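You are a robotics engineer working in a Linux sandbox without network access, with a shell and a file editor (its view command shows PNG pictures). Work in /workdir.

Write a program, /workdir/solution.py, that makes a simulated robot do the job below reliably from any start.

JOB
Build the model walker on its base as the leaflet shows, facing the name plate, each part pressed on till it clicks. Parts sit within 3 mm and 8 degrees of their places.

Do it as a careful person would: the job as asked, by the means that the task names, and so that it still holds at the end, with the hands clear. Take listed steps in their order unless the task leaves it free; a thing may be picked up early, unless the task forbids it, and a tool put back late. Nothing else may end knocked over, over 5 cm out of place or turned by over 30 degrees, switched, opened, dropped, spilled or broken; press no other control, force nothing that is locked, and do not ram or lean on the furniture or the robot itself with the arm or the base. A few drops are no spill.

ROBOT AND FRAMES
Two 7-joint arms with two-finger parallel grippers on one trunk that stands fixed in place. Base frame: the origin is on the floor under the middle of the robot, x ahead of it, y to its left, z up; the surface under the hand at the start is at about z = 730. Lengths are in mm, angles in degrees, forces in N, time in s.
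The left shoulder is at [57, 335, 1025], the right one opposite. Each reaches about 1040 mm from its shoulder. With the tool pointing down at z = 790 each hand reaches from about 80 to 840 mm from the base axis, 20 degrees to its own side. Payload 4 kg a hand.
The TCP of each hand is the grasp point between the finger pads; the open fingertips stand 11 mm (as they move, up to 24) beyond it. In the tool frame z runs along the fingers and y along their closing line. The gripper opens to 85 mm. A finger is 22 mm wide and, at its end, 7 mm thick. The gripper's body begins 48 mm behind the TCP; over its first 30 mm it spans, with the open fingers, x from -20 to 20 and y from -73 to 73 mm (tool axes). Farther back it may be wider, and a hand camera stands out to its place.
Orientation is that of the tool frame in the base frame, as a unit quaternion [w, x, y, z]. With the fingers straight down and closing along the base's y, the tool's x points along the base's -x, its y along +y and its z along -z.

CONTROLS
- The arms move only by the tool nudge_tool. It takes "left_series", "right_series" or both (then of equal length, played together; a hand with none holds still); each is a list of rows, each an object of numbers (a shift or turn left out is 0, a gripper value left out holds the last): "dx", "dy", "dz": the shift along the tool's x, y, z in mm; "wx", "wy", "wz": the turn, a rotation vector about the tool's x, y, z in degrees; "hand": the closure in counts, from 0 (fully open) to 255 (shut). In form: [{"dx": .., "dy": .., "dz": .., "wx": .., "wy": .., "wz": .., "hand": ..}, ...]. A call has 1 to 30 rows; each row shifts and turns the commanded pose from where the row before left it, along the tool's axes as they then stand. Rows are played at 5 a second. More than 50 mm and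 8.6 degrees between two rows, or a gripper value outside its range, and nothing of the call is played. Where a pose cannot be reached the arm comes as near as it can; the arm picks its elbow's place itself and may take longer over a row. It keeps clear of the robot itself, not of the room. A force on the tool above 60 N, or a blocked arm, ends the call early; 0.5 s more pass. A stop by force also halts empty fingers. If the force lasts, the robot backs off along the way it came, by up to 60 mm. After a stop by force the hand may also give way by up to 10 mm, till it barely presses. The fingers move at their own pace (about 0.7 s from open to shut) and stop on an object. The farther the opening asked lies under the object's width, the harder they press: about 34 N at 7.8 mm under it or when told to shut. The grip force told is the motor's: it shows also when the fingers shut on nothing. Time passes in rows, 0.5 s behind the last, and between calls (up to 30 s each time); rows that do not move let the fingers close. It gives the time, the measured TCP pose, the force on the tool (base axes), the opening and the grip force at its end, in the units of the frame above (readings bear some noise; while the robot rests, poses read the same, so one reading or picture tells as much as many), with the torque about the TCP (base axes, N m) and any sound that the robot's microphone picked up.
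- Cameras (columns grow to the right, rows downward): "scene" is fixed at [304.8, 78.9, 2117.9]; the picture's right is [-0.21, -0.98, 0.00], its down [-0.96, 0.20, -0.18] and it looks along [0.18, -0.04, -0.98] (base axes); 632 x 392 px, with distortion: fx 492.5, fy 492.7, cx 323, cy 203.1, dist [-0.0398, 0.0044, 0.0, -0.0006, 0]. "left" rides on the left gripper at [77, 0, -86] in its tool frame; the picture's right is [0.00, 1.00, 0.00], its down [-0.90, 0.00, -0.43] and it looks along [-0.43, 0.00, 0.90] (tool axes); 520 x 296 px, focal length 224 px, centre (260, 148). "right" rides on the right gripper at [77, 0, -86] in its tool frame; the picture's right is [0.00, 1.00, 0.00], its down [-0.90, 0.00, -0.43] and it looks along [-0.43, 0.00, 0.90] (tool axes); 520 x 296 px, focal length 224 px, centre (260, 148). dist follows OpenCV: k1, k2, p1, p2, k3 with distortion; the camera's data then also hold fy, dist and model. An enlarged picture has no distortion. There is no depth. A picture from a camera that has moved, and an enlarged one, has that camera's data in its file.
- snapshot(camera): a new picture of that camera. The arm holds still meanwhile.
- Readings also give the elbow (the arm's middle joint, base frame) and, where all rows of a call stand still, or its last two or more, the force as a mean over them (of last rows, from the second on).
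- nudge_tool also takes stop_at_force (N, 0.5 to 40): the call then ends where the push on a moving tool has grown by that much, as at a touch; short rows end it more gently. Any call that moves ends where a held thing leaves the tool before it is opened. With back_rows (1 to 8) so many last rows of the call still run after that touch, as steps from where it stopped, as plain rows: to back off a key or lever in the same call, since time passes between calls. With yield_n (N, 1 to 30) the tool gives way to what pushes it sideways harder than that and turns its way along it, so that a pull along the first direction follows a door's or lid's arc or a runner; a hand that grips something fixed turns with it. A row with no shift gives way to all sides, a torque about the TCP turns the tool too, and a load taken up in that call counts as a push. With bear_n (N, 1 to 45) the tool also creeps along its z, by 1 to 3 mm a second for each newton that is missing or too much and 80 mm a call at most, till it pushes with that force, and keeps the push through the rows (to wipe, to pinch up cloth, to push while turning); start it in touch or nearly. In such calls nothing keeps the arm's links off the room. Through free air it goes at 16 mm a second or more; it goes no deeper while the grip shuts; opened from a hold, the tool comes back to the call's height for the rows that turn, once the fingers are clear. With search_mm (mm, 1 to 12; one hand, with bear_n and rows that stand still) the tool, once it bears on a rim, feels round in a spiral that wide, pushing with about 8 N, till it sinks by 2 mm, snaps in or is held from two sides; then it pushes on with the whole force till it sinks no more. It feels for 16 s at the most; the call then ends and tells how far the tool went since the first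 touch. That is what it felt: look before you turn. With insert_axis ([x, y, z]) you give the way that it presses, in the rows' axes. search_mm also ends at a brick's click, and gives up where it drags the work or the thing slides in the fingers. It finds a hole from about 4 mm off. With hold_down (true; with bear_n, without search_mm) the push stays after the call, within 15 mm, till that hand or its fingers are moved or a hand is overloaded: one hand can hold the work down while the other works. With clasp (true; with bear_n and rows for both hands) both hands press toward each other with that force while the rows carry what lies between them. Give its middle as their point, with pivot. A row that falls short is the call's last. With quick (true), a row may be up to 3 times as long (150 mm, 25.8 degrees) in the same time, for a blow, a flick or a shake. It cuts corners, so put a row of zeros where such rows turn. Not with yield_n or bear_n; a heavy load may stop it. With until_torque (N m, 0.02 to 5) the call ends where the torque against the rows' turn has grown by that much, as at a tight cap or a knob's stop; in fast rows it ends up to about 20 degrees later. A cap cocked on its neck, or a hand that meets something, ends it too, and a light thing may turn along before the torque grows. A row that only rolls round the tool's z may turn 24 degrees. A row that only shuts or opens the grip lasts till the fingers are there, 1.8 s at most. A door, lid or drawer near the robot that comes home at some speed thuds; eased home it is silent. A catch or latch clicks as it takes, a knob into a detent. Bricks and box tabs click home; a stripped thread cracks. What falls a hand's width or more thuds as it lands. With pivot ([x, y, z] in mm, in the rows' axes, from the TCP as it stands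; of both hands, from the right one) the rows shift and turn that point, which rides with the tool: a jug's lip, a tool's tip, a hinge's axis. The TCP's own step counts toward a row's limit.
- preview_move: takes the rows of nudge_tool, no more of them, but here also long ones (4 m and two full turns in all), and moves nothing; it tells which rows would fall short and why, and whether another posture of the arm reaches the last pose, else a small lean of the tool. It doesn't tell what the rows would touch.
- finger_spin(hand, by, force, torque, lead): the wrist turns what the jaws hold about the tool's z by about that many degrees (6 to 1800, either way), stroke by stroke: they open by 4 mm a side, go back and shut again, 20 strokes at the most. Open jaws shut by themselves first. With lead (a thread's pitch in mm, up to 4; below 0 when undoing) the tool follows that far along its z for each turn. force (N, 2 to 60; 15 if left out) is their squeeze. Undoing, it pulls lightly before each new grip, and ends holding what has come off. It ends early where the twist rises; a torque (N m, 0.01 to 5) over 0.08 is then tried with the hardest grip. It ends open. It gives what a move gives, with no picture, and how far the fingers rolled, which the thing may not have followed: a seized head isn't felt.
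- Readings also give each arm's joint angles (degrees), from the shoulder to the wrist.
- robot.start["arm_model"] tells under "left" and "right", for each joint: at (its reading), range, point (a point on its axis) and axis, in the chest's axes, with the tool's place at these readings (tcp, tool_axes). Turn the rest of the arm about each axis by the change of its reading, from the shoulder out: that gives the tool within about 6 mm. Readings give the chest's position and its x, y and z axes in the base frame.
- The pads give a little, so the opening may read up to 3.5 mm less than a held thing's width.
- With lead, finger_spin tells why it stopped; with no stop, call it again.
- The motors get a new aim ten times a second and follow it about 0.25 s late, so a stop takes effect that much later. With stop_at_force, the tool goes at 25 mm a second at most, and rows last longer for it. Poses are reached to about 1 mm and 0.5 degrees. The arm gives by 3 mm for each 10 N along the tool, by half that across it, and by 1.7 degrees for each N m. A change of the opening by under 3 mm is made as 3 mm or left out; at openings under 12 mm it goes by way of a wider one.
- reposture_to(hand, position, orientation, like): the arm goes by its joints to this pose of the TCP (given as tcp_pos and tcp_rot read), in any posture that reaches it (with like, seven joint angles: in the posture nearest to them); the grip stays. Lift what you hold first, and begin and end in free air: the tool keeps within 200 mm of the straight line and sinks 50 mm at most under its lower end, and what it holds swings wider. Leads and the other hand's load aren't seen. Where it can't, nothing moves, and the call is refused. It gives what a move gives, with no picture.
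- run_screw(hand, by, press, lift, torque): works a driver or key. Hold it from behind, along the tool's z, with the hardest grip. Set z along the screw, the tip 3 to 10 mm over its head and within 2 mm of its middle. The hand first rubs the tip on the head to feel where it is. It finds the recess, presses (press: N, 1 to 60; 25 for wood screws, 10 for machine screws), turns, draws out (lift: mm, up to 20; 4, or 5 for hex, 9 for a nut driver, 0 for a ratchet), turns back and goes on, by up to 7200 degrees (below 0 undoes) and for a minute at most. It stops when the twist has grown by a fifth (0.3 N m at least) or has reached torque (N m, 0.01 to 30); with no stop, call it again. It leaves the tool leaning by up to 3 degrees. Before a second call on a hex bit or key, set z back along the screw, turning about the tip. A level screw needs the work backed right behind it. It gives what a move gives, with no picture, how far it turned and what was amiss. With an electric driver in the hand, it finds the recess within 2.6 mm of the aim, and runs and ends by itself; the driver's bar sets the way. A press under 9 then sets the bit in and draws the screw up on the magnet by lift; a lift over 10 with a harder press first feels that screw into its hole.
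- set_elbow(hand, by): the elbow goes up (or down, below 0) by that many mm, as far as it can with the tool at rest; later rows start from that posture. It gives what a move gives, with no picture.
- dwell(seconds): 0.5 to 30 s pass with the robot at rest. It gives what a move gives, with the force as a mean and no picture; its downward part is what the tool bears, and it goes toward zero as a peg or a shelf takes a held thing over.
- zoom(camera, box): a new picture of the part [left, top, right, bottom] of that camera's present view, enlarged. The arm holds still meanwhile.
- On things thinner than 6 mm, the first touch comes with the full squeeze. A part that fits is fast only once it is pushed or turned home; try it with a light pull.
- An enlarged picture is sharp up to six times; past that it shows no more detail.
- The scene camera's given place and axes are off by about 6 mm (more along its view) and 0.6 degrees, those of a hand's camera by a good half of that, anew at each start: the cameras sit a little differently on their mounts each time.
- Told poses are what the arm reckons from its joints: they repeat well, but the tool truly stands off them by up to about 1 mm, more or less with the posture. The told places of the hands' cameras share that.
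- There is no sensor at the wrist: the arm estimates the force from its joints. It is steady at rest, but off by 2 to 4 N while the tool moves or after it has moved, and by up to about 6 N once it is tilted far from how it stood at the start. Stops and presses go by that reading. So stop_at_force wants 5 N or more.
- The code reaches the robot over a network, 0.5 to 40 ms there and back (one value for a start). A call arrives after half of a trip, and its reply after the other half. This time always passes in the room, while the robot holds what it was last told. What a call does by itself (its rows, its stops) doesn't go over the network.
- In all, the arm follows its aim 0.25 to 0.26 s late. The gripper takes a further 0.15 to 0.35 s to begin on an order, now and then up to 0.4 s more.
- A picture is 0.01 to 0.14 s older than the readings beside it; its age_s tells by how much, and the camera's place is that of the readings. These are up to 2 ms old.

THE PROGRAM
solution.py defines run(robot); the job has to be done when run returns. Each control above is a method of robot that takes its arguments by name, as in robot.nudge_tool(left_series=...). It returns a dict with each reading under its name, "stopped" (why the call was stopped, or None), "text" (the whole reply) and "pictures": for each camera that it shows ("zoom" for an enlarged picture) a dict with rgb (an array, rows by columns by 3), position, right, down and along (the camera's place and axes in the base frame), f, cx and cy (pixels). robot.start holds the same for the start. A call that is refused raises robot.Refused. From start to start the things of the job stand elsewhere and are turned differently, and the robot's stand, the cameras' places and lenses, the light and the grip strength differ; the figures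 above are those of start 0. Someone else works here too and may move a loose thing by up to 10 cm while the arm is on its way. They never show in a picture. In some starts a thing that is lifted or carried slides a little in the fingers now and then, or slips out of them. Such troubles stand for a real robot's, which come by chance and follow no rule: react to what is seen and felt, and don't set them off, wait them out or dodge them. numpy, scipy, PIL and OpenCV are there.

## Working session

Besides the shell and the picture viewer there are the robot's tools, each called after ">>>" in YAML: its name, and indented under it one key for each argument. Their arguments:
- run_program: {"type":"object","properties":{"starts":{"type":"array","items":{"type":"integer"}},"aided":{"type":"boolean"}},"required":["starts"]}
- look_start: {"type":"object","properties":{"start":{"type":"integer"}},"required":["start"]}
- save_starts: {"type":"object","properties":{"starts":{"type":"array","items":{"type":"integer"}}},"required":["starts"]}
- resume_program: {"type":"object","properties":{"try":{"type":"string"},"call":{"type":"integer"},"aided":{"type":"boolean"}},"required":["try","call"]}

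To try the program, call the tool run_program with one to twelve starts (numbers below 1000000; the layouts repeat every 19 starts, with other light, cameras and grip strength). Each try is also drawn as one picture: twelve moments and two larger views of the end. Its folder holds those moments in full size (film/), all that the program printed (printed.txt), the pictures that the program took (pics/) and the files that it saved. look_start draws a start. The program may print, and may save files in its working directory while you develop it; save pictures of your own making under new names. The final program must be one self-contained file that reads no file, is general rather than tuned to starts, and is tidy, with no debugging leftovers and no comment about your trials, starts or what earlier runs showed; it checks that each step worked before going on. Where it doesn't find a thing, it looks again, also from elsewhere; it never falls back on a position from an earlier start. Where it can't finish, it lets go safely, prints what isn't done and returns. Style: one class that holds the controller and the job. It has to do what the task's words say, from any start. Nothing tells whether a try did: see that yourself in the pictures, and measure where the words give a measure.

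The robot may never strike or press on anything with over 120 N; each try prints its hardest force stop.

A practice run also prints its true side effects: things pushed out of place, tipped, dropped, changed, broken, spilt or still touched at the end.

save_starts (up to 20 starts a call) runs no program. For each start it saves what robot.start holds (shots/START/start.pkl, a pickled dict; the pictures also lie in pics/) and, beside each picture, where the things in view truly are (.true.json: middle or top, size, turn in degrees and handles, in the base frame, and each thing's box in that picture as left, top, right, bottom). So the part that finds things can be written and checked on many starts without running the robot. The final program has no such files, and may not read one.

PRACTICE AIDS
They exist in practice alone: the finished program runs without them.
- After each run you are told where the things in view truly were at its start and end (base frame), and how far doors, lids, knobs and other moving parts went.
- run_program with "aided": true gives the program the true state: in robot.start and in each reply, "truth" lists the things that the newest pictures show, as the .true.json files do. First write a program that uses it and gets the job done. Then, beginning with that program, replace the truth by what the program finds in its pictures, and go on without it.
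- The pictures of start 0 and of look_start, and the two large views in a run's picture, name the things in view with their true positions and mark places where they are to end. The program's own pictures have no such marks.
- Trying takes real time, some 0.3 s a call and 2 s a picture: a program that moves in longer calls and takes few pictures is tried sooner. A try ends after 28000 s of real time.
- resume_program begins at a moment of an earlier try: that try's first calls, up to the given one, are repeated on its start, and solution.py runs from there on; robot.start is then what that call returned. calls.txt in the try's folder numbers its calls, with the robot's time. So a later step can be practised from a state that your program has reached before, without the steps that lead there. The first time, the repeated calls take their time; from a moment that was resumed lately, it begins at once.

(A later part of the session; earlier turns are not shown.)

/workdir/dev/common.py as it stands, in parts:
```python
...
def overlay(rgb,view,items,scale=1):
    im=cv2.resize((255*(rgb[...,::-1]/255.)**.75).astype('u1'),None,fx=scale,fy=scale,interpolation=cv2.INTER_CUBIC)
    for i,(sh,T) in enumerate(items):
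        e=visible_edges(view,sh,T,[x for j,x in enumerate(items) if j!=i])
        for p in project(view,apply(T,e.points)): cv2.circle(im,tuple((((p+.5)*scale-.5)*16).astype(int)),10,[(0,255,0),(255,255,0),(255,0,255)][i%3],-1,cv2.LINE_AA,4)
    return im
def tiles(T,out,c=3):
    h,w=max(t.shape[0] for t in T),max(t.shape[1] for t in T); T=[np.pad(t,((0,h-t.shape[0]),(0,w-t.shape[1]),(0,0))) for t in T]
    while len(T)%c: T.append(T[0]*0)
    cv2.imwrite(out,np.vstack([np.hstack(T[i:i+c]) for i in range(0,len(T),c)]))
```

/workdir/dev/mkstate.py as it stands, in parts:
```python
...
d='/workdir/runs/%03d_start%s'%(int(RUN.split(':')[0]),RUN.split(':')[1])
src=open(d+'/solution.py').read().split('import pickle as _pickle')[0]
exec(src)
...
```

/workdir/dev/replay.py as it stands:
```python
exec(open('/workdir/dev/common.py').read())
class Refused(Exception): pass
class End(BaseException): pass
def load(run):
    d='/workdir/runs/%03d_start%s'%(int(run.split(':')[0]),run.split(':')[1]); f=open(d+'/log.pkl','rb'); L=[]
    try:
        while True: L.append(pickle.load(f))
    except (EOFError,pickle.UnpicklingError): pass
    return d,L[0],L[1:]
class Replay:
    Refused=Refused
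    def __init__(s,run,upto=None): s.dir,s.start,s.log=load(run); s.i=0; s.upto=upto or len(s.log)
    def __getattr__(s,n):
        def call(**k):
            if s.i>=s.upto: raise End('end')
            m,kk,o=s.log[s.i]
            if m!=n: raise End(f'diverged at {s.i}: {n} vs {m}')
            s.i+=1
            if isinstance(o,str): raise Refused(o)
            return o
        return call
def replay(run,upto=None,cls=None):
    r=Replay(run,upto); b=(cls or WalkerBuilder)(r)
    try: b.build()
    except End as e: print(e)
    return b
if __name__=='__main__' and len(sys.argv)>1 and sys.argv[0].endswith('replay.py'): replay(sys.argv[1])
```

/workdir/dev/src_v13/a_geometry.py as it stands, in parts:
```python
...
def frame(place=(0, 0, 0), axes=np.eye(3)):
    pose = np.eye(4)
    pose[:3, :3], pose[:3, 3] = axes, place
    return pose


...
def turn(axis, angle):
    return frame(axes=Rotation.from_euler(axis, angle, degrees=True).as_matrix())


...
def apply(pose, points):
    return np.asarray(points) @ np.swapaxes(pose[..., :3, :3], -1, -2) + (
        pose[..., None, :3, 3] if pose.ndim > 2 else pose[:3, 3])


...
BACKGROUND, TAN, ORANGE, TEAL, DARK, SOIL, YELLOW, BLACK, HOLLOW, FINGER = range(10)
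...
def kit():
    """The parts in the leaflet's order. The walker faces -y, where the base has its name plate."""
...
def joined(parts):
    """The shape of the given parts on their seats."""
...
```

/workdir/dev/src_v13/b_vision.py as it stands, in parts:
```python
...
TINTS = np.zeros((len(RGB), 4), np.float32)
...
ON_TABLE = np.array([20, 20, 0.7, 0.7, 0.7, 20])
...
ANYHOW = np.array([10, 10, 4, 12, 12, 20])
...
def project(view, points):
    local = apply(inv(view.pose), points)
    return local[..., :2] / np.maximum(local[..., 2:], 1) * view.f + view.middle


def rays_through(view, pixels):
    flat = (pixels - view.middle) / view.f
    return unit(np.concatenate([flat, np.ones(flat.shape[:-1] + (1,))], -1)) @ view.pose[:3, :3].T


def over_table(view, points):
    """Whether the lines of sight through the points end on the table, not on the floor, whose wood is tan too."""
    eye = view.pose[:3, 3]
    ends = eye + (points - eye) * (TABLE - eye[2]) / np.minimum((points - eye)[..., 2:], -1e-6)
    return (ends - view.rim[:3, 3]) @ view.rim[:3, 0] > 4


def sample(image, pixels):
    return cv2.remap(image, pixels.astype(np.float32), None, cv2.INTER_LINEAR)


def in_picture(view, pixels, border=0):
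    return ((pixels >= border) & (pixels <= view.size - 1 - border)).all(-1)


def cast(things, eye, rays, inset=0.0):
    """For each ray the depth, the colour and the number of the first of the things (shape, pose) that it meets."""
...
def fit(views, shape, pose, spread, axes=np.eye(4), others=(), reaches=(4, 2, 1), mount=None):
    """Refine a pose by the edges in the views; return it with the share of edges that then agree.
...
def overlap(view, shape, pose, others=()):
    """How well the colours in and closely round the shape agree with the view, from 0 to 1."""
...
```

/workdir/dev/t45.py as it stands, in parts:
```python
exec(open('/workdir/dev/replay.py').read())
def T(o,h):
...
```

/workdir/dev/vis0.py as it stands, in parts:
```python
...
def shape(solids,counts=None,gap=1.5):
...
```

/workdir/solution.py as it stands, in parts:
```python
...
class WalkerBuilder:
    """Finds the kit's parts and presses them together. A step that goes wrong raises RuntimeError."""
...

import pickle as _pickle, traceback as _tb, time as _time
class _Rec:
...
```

View /workdir/dev/o.png

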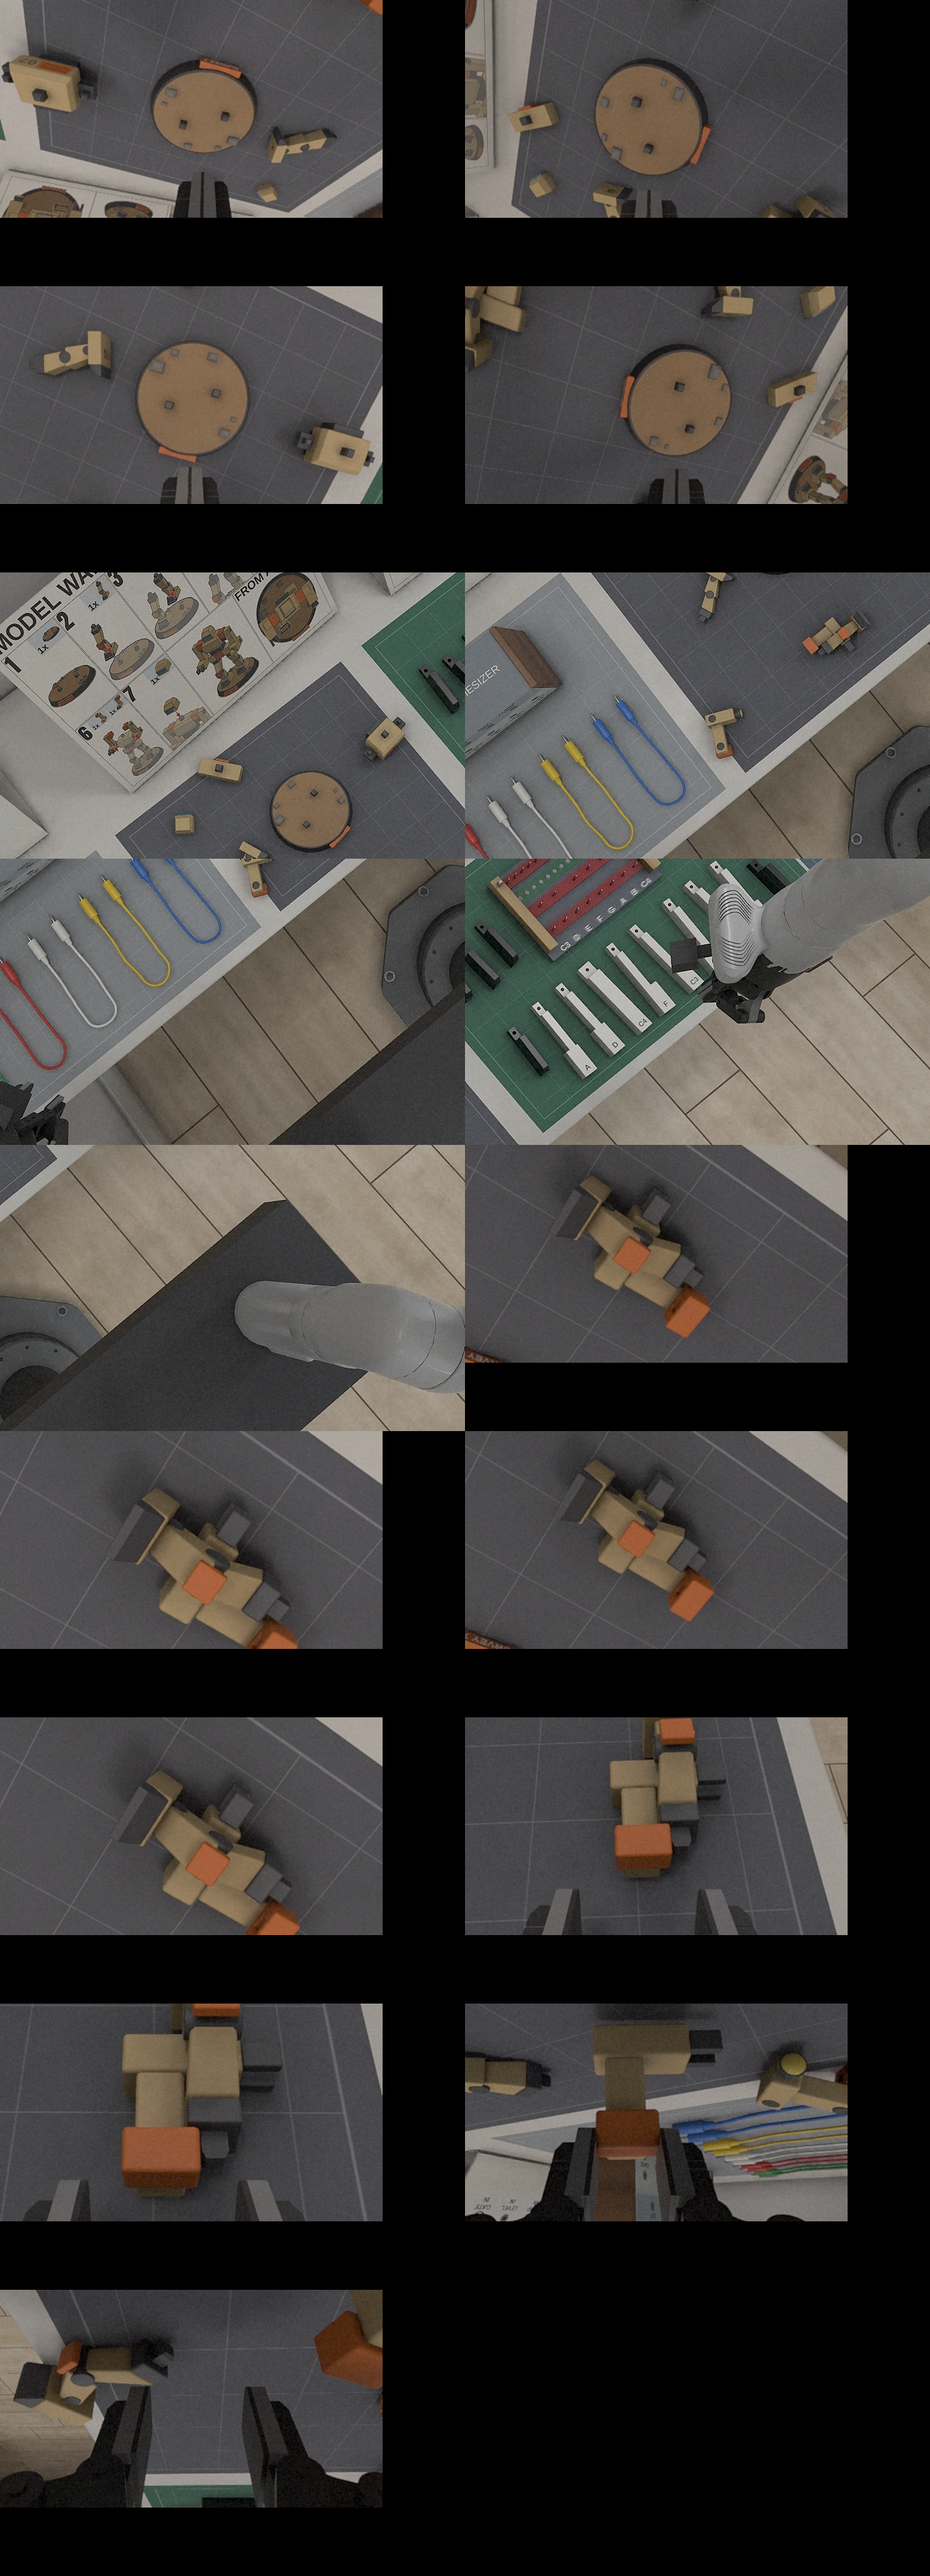

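```bash
cd /workdir/dev; cat > twins.py <<'EOF'
# usage: twins.py RUN:START  -> dumps views of lying parts
import sys,pickle,os
RUN=sys.argv[1]
d='/workdir/runs/%03d_start%s'%(int(RUN.split(':')[0]),RUN.split(':')[1])
full=open(d+'/solution.py').read()
src=full.split('import pickle as _pickle')[0]
exec(src)
rp=open('/workdir/dev/replay.py').read().split('\n',1)[1].split("if __name__")[0]; exec(rp)
out=[]
class B(WalkerBuilder):
    def say(s,t): pass
    def devcheck(s): pass
    def find_near(s,view,name,radius):
        r=WalkerBuilder.find_near(s,view,name,radius)
        if name in('hip','torso','head') and r.score>.9: out.append((s.reading['time_s'],'near',name,view,r.pose,r.score,[(k,p) for k,p in s.poses.items() if k!=name],list(s.built)))
        return r
    def find_anywhere(s,views,name,lo,hi):
        r=WalkerBuilder.find_anywhere(s,views,name,lo,hi)
        if name in('hip','torso','head') and r.score>.9: out.append((s.reading['time_s'],'any',name,r.view,r.pose,r.score,[(k,p) for k,p in s.poses.items() if k!=name],list(s.built)))
        return r
b=replay(RUN,None,B); print(RUN,b.robot.i,len(b.robot.log),len(out))
pickle.dump(out,open('/tmp/tw_%s.pkl'%RUN.replace(':','_'),'wb'))
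EOF
cat hook_drop.py; grep -c . ../runs/044_start4012/solution.py; grep -hE 'the (hip|torso|head) is at' ../runs/04[046]_*/say.txt | cut -c1-100; grep -lE 'the (hip|torso|head) is at' ../runs/04[046]_*/say.txt
```

```text
_play=WalkerBuilder.play; _travel=WalkerBuilder.travel; _dropped=set(); _rng=[]
def _t(self,goal):
    self._travelling=True
    try: return _travel(self,goal)
    finally: self._travelling=False
def _p(self,poses,**o):
    if not _rng: _rng.append(np.random.default_rng(int(self.cameras['scene'].first['rgb'].sum())))
    if getattr(self,'_travelling',0) and self.held and self.held.name not in _dropped and self.held.name not in self.built and len(poses)>4:
        name=self.held.name; _dropped.add(name)
        _play(self,poses[:max(2,int(len(poses)*_rng[0].uniform(.25,.9)))])
        w=self.held.width; self.held=None; self.set_gap(min(w+14,85)); self.lose(name,self.tool()[:3,3])
        self.say(f"  dropped at {self.tool()[:3,3].round()}")
        raise RuntimeError(f"DROP {name}")
    _play(self,poses,**o)
WalkerBuilder.play=_p; WalkerBuilder.travel=_t
def _say2(self,text):
    t=f"{self.reading['time_s']:6.1f} s  {text}"
    open('say.txt','a').write(t+'\n')
    if str(text).startswith(('trouble','not done','the walker is','heard')) and 'DROP' not in text and 'thud' not in text: print(t[:90])
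WalkerBuilder.say=_say2
1726
 315.0 s    the hip is at [496.  15. 744.] up [ 0.    0.63 -0.77]
 366.0 s    the hip is at [429. -50. 744.] up [ 0.  1. -0.]
 441.7 s    the torso is at [547.   6. 754.] up [-0.   -0.81  0.58]
 819.1 s    the head is at [ 467. -127.  740.] up [0.   0.01 1.  ]
 315.1 s    the hip is at [ 579. -120.  737.] up [-0.01 -0.    1.  ]
 381.7 s    the torso is at [617. -43. 754.] up [-0. -0.  1.]
 656.5 s    the head is at [566.  80. 739.] up [-0.01 -0.01  1.  ]
 373.1 s    the hip is at [558. -18. 738.] up [-0.  0.  1.]
 466.2 s    the torso is at [484.  37. 754.] up [-0.01 -0.5  -0.87]
 710.8 s    the head is at [553.  98. 743.] up [ 0.01  0.78 -0.62]
 756.4 s    the head is at [555.  63. 739.] up [ 0.01 -0.01  1.  ]
 336.7 s    the hip is at [522. 112. 738.] up [-0.03  0.04  1.  ]
 360.1 s    the hip is at [540. 208. 738.] up [-0.   -0.01  1.  ]
 418.0 s    the torso is at [423.  -2. 755.] up [ 0.42  0.01 -0.91]
 719.1 s    the head is at [602. 216. 742.] up [-1.   -0.01 -0.01]
 325.7 s    the hip is at [575. 134. 738.] up [-0.    0.01  1.  ]
 393.4 s    the torso is at [ 683. -100.  755.] up [0.   0.01 1.  ]
 656.9 s    the head is at [500.  10. 739.] up [-0.01  0.01  1.  ]
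 310.2 s    the hip is at [475. -56. 738.] up [-0.    0.01  1.  ]
 377.4 s    the torso is at [ 702. -132.  755.] up [0. 0. 1.]
 453.2 s    the torso is at [618.  10. 756.] up [0.07 0.92 0.38]
 488.6 s    the torso is at [627.  -2. 754.] up [0. 0. 1.]
 798.9 s    the head is at [467. 125. 743.] up [ 0.02 -1.    0.02]
 858.4 s    the head is at [ 472. -118.  743.] up [-0.   -1.    0.01]
 329.9 s    the hip is at [526.  -2. 738.] up [-0.    0.02  1.  ]
 459.3 s    the torso is at [ 566. -278.  754.] up [ 0.01 -0.81  0.59]
 751.6 s    the head is at [584. 139. 739.] up [-0.01 -0.01  1.  ]
 467.7 s    the hip is at [546. 103. 745.] up [ 0.01  0.66 -0.75]
 596.2 s    the torso is at [687. -75. 753.] up [ 0.01 -1.   -0.02]
 920.5 s    the head is at [525. 203. 743.] up [-1.    0.01 -0.  ]
 372.8 s    the torso is at [572. -75. 754.] up [0. 0. 1.]
 351.5 s    the torso is at [710. -86. 754.] up [-0. -0.  1.]
 279.1 s    the hip is at [626.  97. 743.] up [-0.   -1.    0.02]
../runs/044_start4012/say.txt
../runs/044_start4013/say.txt
../runs/044_start4014/say.txt
../runs/044_start4015/say.txt
../runs/044_start4016/say.txt
../runs/044_start4017/say.txt
../runs/044_start4018/say.txt
../runs/044_start4019/say.txt
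../runs/046_start4020/say.txt
../runs/046_start4022/say.txt
../runs/046_start4027/say.txt
```

```bash
cd /workdir/dev; export OMP_NUM_THREADS=1; sed -i "s|^rp=open|if RUN.startswith('044'): exec(open('/workdir/dev/hook_drop.py').read())\nrp=open|" twins.py; time (for r in 044:4012 044:4014 044:4015 044:4017 044:4018 044:4019 046:4027 046:4020; do echo $r; done | xargs -P2 -n1 python3 twins.py)
```

```text
044:4012 744 744 22
044:4014 653 653 21
044:4015 630 630 20
044:4017 713 713 23
044:4018 658 658 17
046:4027 308 308 23
044:4019 885 885 23
Still running in the background as job /tmp/bash_jobs.1000/0bc7bee7ebbc (pid 11968).
```

```bash
cd /workdir/dev; cat common.py | head -20; cat > tw2.py <<'EOF'
exec(open('/workdir/dev/common.py').read())
import glob
P=kit()
def colours(view,shape,pose,others):
    outline = project(view, apply(pose, shape.corners))
    low, high = outline.min(0), outline.max(0)
    rim = 0.06 * (high - low).max()
    pixels = np.stack(np.meshgrid(*np.linspace(low - rim, high + rim, 72).T), -1)
    rays = rays_through(view, pixels).reshape(-1, 3)
    _, colour, owner = cast([(shape, pose), *others, *view.hiding], view.pose[:3, 3], rays)
    own = (owner == 0).reshape(72, 72)
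    near = cv2.dilate(own.astype(np.uint8), np.ones((7, 7))).ravel() > 0
    counted = near & (colour != FINGER) & (colour != HOLLOW) & in_picture(view, pixels).ravel()
    counted &= np.where(owner < 0, over_table(view, view.pose[:3, 3] + rays), (owner == 0) | ~TINTS[colour].any(1))
    due, seen = TINTS[colour], sample(view.tints, pixels).reshape(-1, 4)
    wrong=(counted&(abs(np.minimum(due.sum(1),1)-np.minimum(seen.sum(1),1))>.6)).reshape(72,72).astype('u1')
    return cv2.morphologyEx(wrong,cv2.MORPH_OPEN,np.ones((3,3))).sum()/own.sum()
for f in sorted(glob.glob('/tmp/tw_*.pkl')):
    for t,kind,name,view,pose,score,others,built in pickle.load(open(f,'rb')):
        if pose[2,2]>.98 or name=='head': continue
        sh=P[name]; oth=[(joined([P[n] for n in built]) if k=='walker' else P[k],p) for k,p in others]
        c=frame((0,0,8) if name=='hip' else (0,-1.6,27))
        s=''
        for ax in ('','x','y','z'):
            g=pose if not ax else pose@c@turn(ax,180)@inv(c)
            p,a=fit([view],sh,g,ANYHOW*.2,np.eye(4),oth)
            o=overlap(view,sh,p,oth)
            s+=f" | {ax} {o+.6*a:.2f} o{o:.3f} b{colours(view,sh,p,oth):.3f}"
        print(f[11:16],t,kind,name,pose[2,:3].round(1),s)
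EOF
sleep 20; OMP_NUM_THREADS=1 python3 tw2.py
```

```text
import time,pickle,glob,json,sys,os
exec(''.join(open(f).read() for f in sorted(glob.glob('/workdir/dev/src/[a-z]_*.py'))))
np.set_printoptions(precision=2,suppress=True,linewidth=170)
TN=dict(zip(['model base','bent model leg','straight model leg','model hip block','model torso','claw arm','lamp arm','model head'],['base','bent leg','straight leg','hip','torso','claw arm','lamp arm','head']))
def truthposes(things,K):
    out={}
    for t in things:
        if t['name'] in TN:
            n=TN[t['name']]; T=turn('z',t['yaw']+(180 if t['tilt']>90 else 0))@turn('y',-t['tilt']); V=np.vstack([b.corners for b in K[n].bodies])
            T[:3,3]=np.array(t['centre'])-T[:3,:3]@((V.min(0)+V.max(0))/2); out[n]=T
    return out
def overlay(rgb,view,items,scale=1):
    im=cv2.resize((255*(rgb[...,::-1]/255.)**.75).astype('u1'),None,fx=scale,fy=scale,interpolation=cv2.INTER_CUBIC)
    for i,(sh,T) in enumerate(items):
        e=visible_edges(view,sh,T,[x for j,x in enumerate(items) if j!=i])
        for p in project(view,apply(T,e.points)): cv2.circle(im,tuple((((p+.5)*scale-.5)*16).astype(int)),10,[(0,255,0),(255,255,0),(255,0,255)][i%3],-1,cv2.LINE_AA,4)
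    return im
def tiles(T,out,c=3):
    h,w=max(t.shape[0] for t in T),max(t.shape[1] for t in T); T=[np.pad(t,((0,h-t.shape[0]),(0,w-t.shape[1]),(0,0))) for t in T]
    while len(T)%c: T.append(T[0]*0)
_4012 315.0 any hip [ 0.   0.6 -0.8]  |  1.46 o0.965 b0.000 | x 1.04 o0.765 b0.132 | y 1.37 o0.922 b0.080 | z 1.15 o0.800 b0.054
_4012 333.1 near hip [ 0.   0.6 -0.8]  |  1.48 o0.988 b0.000 | x 1.05 o0.660 b0.026 | y 1.46 o0.972 b0.026 | z 1.08 o0.676 b0.000
_4012 334.2 near hip [ 0.   0.6 -0.8]  |  1.49 o0.987 b0.000 | x 1.05 o0.649 b0.020 | y 1.47 o0.974 b0.021 | z 1.08 o0.661 b0.000
_4012 366.0 any hip [ 0.  1. -0.]  |  1.37 o0.958 b0.000 | x 0.97 o0.685 b0.060 | y 1.33 o0.936 b0.059 | z 1.03 o0.703 b0.000
_4012 376.7 near hip [ 0.  1. -0.]  |  1.56 o0.985 b0.000 | x 1.02 o0.640 b0.015 | y 1.41 o0.977 b0.015 | z 1.07 o0.651 b0.000
_4012 377.8 near hip [ 0.  1. -0.]  |  1.56 o0.988 b0.000 | x 1.01 o0.646 b0.022 | y 1.41 o0.977 b0.022 | z 1.11 o0.658 b0.000
_4012 393.0 near hip [ 0.  1. -0.]  |  1.50 o0.974 b0.000 | x 1.08 o0.816 b0.123 | y 1.30 o0.927 b0.066 | z 1.26 o0.865 b0.056
_4012 394.0 near hip [ 0.  1. -0.]  |  1.46 o0.979 b0.000 | x 1.05 o0.787 b0.122 | y 1.27 o0.920 b0.068 | z 1.23 o0.841 b0.054
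_4012 441.7 any torso [-0.  -0.8  0.6]  |  1.38 o0.945 b0.000 | x 0.59 o0.457 b0.416 | y 0.69 o0.546 b0.219 | z 0.99 o0.718 b0.216
_4012 458.6 near torso [-0.  -0.8  0.6]  |  1.42 o0.967 b0.000 | x 0.55 o0.429 b0.423 | y 0.78 o0.571 b0.250 | z 1.07 o0.809 b0.134
_4012 459.8 near torso [-0.  -0.8  0.6]  |  1.44 o0.977 b0.000 | x 0.55 o0.425 b0.401 | y 0.75 o0.547 b0.265 | z 1.08 o0.800 b0.144
_4012 488.6 near torso [-0.  -0.8  0.6]  |  1.42 o0.963 b0.000 | x 0.56 o0.420 b0.441 | y 0.80 o0.572 b0.268 | z 1.11 o0.837 b0.122
_4012 489.6 near torso [-0.  -0.8  0.6]  |  1.44 o0.975 b0.000 | x 0.51 o0.400 b0.436 | y 0.80 o0.571 b0.255 | z 1.15 o0.814 b0.142
_4014 446.7 any torso [-0.  -0.5 -0.8]  |  1.15 o0.842 b0.005 | x 0.65 o0.480 b0.419 | y 0.71 o0.521 b0.389 | z 0.85 o0.647 b0.110
_4014 458.5 any torso [ 0.   0.6 -0.8]  |  1.24 o0.871 b0.000 | x 1.09 o0.854 b0.000 | y 1.04 o0.834 b0.012 | z 1.28 o0.878 b0.000
_4014 466.2 any torso [-0.  -0.5 -0.9]  |  1.20 o0.890 b0.000 | x 0.60 o0.483 b0.408 | y 0.66 o0.537 b0.228 | z 0.71 o0.477 b0.246
_4014 483.9 near torso [-0.  -0.5 -0.9]  |  1.24 o0.895 b0.000 | x 0.66 o0.480 b0.410 | y 0.75 o0.540 b0.230 | z 0.71 o0.473 b0.239
_4014 485.2 near torso [-0.  -0.5 -0.9]  |  1.27 o0.919 b0.000 | x 0.68 o0.492 b0.404 | y 0.73 o0.559 b0.246 | z 0.74 o0.491 b0.217
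_4014 510.1 near torso [-0. -1.  0.]  |  1.42 o0.973 b0.000 | x 0.63 o0.460 b0.381 | y 0.80 o0.578 b0.234 | z 1.10 o0.798 b0.158
_4014 511.3 near torso [-0. -1. -0.]  |  1.44 o0.974 b0.000 | x 0.56 o0.432 b0.406 | y 0.80 o0.577 b0.245 | z 1.08 o0.815 b0.138
_4015 418.0 any torso [ 0.4  0.  -0.9]  |  1.30 o0.912 b0.000 | x 0.77 o0.665 b0.129 | y 0.95 o0.696 b0.075 | z 0.97 o0.721 b0.058
_4015 434.2 near torso [ 0.4  0.  -0.9]  |  1.31 o0.929 b0.000 | x 0.90 o0.744 b0.228 | y 1.01 o0.780 b0.195 | z 1.06 o0.865 b0.020
_4015 435.4 near torso [ 0.4  0.  -0.9]  |  1.32 o0.931 b0.000 | x 0.88 o0.744 b0.217 | y 0.99 o0.783 b0.184 | z 1.11 o0.882 b0.041
_4015 465.1 near torso [ 1. -0. -0.]  |  1.45 o0.963 b0.000 | x 0.75 o0.556 b0.379 | y 0.77 o0.536 b0.400 | z 1.27 o0.947 b0.019
_4015 466.4 near torso [ 1. -0. -0.]  |  1.45 o0.970 b0.011 | x 0.75 o0.524 b0.365 | y 0.76 o0.533 b0.391 | z 1.27 o0.954 b0.030
_4017 405.3 any torso [ 0.   0.6 -0.8]  |  0.90 o0.799 b0.082 | x 0.89 o0.783 b0.121 | y 0.87 o0.767 b0.182 | z 0.69 o0.607 b0.093
_4017 424.5 any torso [-0.  1. -0.]  |  1.06 o0.817 b0.130 | x 0.64 o0.590 b0.297 | y 0.67 o0.623 b0.335 | z 1.16 o0.804 b0.150
_4018 459.3 any torso [ 0.  -0.8  0.6]  |  1.35 o0.935 b0.000 | x 0.59 o0.468 b0.420 | y 0.67 o0.561 b0.207 | z 0.99 o0.725 b0.211
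_4018 476.8 near torso [ 0.  -0.8  0.6]  |  1.44 o0.980 b0.000 | x 0.78 o0.571 b0.338 | y 0.78 o0.552 b0.360 | z 1.37 o0.965 b0.019
_4018 478.0 near torso [ 0.  -0.8  0.6]  |  1.45 o0.985 b0.000 | x 0.79 o0.548 b0.347 | y 0.78 o0.534 b0.377 | z 1.38 o0.972 b0.022
_4019 467.7 any hip [ 0.   0.7 -0.8]  |  1.42 o0.954 b0.000 | x 1.04 o0.785 b0.142 | y 1.32 o0.914 b0.080 | z 1.14 o0.816 b0.071
_4019 486.2 near hip [ 0.   0.6 -0.8]  |  1.44 o0.988 b0.000 | x 1.03 o0.665 b0.030 | y 1.44 o0.973 b0.030 | z 1.05 o0.676 b0.000
_4019 487.1 near hip [ 0.   0.6 -0.8]  |  1.47 o0.989 b0.000 | x 1.04 o0.650 b0.023 | y 1.46 o0.974 b0.023 | z 1.06 o0.664 b0.000
_4019 512.7 near hip [-0.  1. -0.]  |  1.42 o0.948 b0.000 | x 0.95 o0.725 b0.124 | y 1.25 o0.906 b0.071 | z 1.11 o0.777 b0.047
_4019 513.9 near hip [-0.  1. -0.]  |  1.39 o0.937 b0.000 | x 0.94 o0.719 b0.103 | y 1.24 o0.898 b0.071 | z 1.07 o0.774 b0.031
_4019 596.2 any torso [ 0. -1. -0.]  |  1.21 o0.908 b0.000 | x 0.62 o0.554 b0.345 | y 0.73 o0.591 b0.211 | z 0.72 o0.559 b0.190
_4019 612.6 near torso [-0. -1. -0.]  |  1.36 o0.957 b0.000 | x 0.56 o0.393 b0.393 | y 0.79 o0.583 b0.034 | z 0.73 o0.462 b0.366
_4019 613.6 near torso [ 0. -1. -0.]  |  1.39 o0.964 b0.000 | x 0.53 o0.380 b0.401 | y 0.80 o0.596 b0.043 | z 0.77 o0.490 b0.348
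_4019 639.6 near torso [-0. -1. -0.]  |  1.42 o0.966 b0.000 | x 0.59 o0.450 b0.427 | y 0.79 o0.576 b0.303 | z 1.08 o0.878 b0.112
_4019 640.9 near torso [-0. -1. -0.]  |  1.42 o0.972 b0.000 | x 0.58 o0.437 b0.450 | y 0.78 o0.571 b0.326 | z 1.12 o0.869 b0.103
_4027 279.1 any hip [-0. -1.  0.]  |  1.22 o0.891 b0.099 | x 1.01 o0.634 b0.045 | y 1.27 o0.895 b0.038 | z 0.92 o0.614 b0.111
_4027 299.0 near hip [ 0. -1.  0.]  |  1.42 o0.958 b0.000 | x 1.11 o0.625 b0.022 | y 1.41 o0.941 b0.022 | z 1.07 o0.630 b0.000
_4027 301.3 near hip [-0. -1.  0.]  |  1.42 o0.955 b0.026 | x 1.06 o0.634 b0.000 | y 1.41 o0.958 b0.000 | z 1.11 o0.633 b0.026
_4027 306.6 near hip [-0. -1.  0.]  |  1.44 o0.961 b0.000 | x 1.12 o0.629 b0.019 | y 1.42 o0.950 b0.021 | z 1.08 o0.629 b0.000
_4027 311.7 near hip [-0. -1.  0.]  |  1.44 o0.960 b0.000 | x 1.12 o0.628 b0.019 | y 1.42 o0.948 b0.021 | z 1.08 o0.628 b0.000
_4027 313.9 near hip [-0. -1.  0.]  |  1.42 o0.954 b0.026 | x 1.06 o0.638 b0.000 | y 1.42 o0.963 b0.000 | z 1.12 o0.634 b0.026
_4027 318.9 near hip [-0. -1.  0.]  |  1.44 o0.959 b0.000 | x 1.12 o0.625 b0.019 | y 1.42 o0.947 b0.022 | z 1.08 o0.625 b0.000
_4027 324.2 near hip [-0. -1.  0.]  |  1.42 o0.954 b0.000 | x 1.11 o0.622 b0.019 | y 1.41 o0.946 b0.022 | z 1.07 o0.622 b0.000
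_4027 326.4 near hip [-0. -1.  0.]  |  1.41 o0.955 b0.026 | x 1.05 o0.635 b0.000 | y 1.41 o0.958 b0.000 | z 1.11 o0.634 b0.026
_4027 331.1 near hip [-0. -1.  0.]  |  1.44 o0.961 b0.000 | x 1.13 o0.627 b0.019 | y 1.42 o0.946 b0.023 | z 1.08 o0.629 b0.000
_4027 336.7 near hip [-0. -1.  0.]  |  1.44 o0.958 b0.000 | x 1.12 o0.626 b0.019 | y 1.42 o0.948 b0.022 | z 1.08 o0.626 b0.000
_4027 339.0 near hip [-0. -1.  0.]  |  1.41 o0.953 b0.026 | x 1.04 o0.636 b0.000 | y 1.40 o0.957 b0.000 | z 1.10 o0.634 b0.026
_4027 344.5 near hip [ 0. -1.  0.]  |  1.43 o0.955 b0.000 | x 1.11 o0.621 b0.019 | y 1.41 o0.947 b0.020 | z 1.07 o0.622 b0.000
_4027 349.8 near hip [-0. -1.  0.]  |  1.44 o0.955 b0.000 | x 1.12 o0.624 b0.019 | y 1.42 o0.949 b0.021 | z 1.09 o0.624 b0.000
_4027 352.1 near hip [-0. -1.  0.]  |  1.43 o0.956 b0.026 | x 1.06 o0.636 b0.000 | y 1.42 o0.963 b0.000 | z 1.12 o0.636 b0.026
_4027 357.1 near hip [-0. -1.  0.]  |  1.43 o0.958 b0.000 | x 1.12 o0.626 b0.019 | y 1.42 o0.950 b0.020 | z 1.07 o0.626 b0.000
_4027 362.4 near hip [-0. -1.  0.]  |  1.44 o0.956 b0.000 | x 1.12 o0.624 b0.019 | y 1.43 o0.950 b0.020 | z 1.08 o0.625 b0.000
_4027 364.6 near hip [-0. -1.  0.]  |  1.41 o0.953 b0.026 | x 1.04 o0.633 b0.000 | y 1.40 o0.957 b0.000 | z 1.11 o0.633 b0.026
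_4027 370.0 near hip [-0. -1.  0.]  |  1.41 o0.954 b0.000 | x 1.09 o0.617 b0.019 | y 1.39 o0.944 b0.019 | z 1.05 o0.620 b0.000
_4027 375.2 near hip [-0. -1.  0.]  |  1.42 o0.952 b0.000 | x 1.10 o0.620 b0.019 | y 1.40 o0.942 b0.021 | z 1.06 o0.623 b0.000
_4027 377.5 near hip [-0. -1.  0.]  |  1.41 o0.953 b0.026 | x 1.04 o0.634 b0.000 | y 1.40 o0.958 b0.000 | z 1.10 o0.631 b0.026
```

```bash
cd /workdir/dev; cat > tw3.py <<'EOF'
exec(open('/workdir/dev/common.py').read())
P=kit()
t,kind,name,view,pose,score,others,built=[x for x in pickle.load(open('/tmp/tw_046_4027.pkl','rb')) if x[1]=='any'][0]
sh=P[name]; oth=[(joined([P[n] for n in built]) if k=='walker' else P[k],p) for k,p in others]
c=frame((0,0,8)); T=[]
for g in (pose,pose@c@turn('y',180)@inv(c)):
    p,a=fit([view],sh,g,ON_TABLE,np.eye(4),oth); print(a,overlap(view,sh,p,oth),apply(p,sh.centre))
    im=overlay(view.picture['rgb'],view,[(sh,p)]+oth,5); u=(project(view,apply(p,sh.centre))*5).astype(int)
    T.append(im[u[1]-250:u[1]+250,u[0]-250:u[0]+250])
tiles(T,'o.png',2)
EOF
OMP_NUM_THREADS=1 python3 tw3.py
```

```text
0.6421036320940324 0.9036329 [626.27  97.02 742.79]
0.6294537433488331 0.89486426 [627.13  96.64 742.38]
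```

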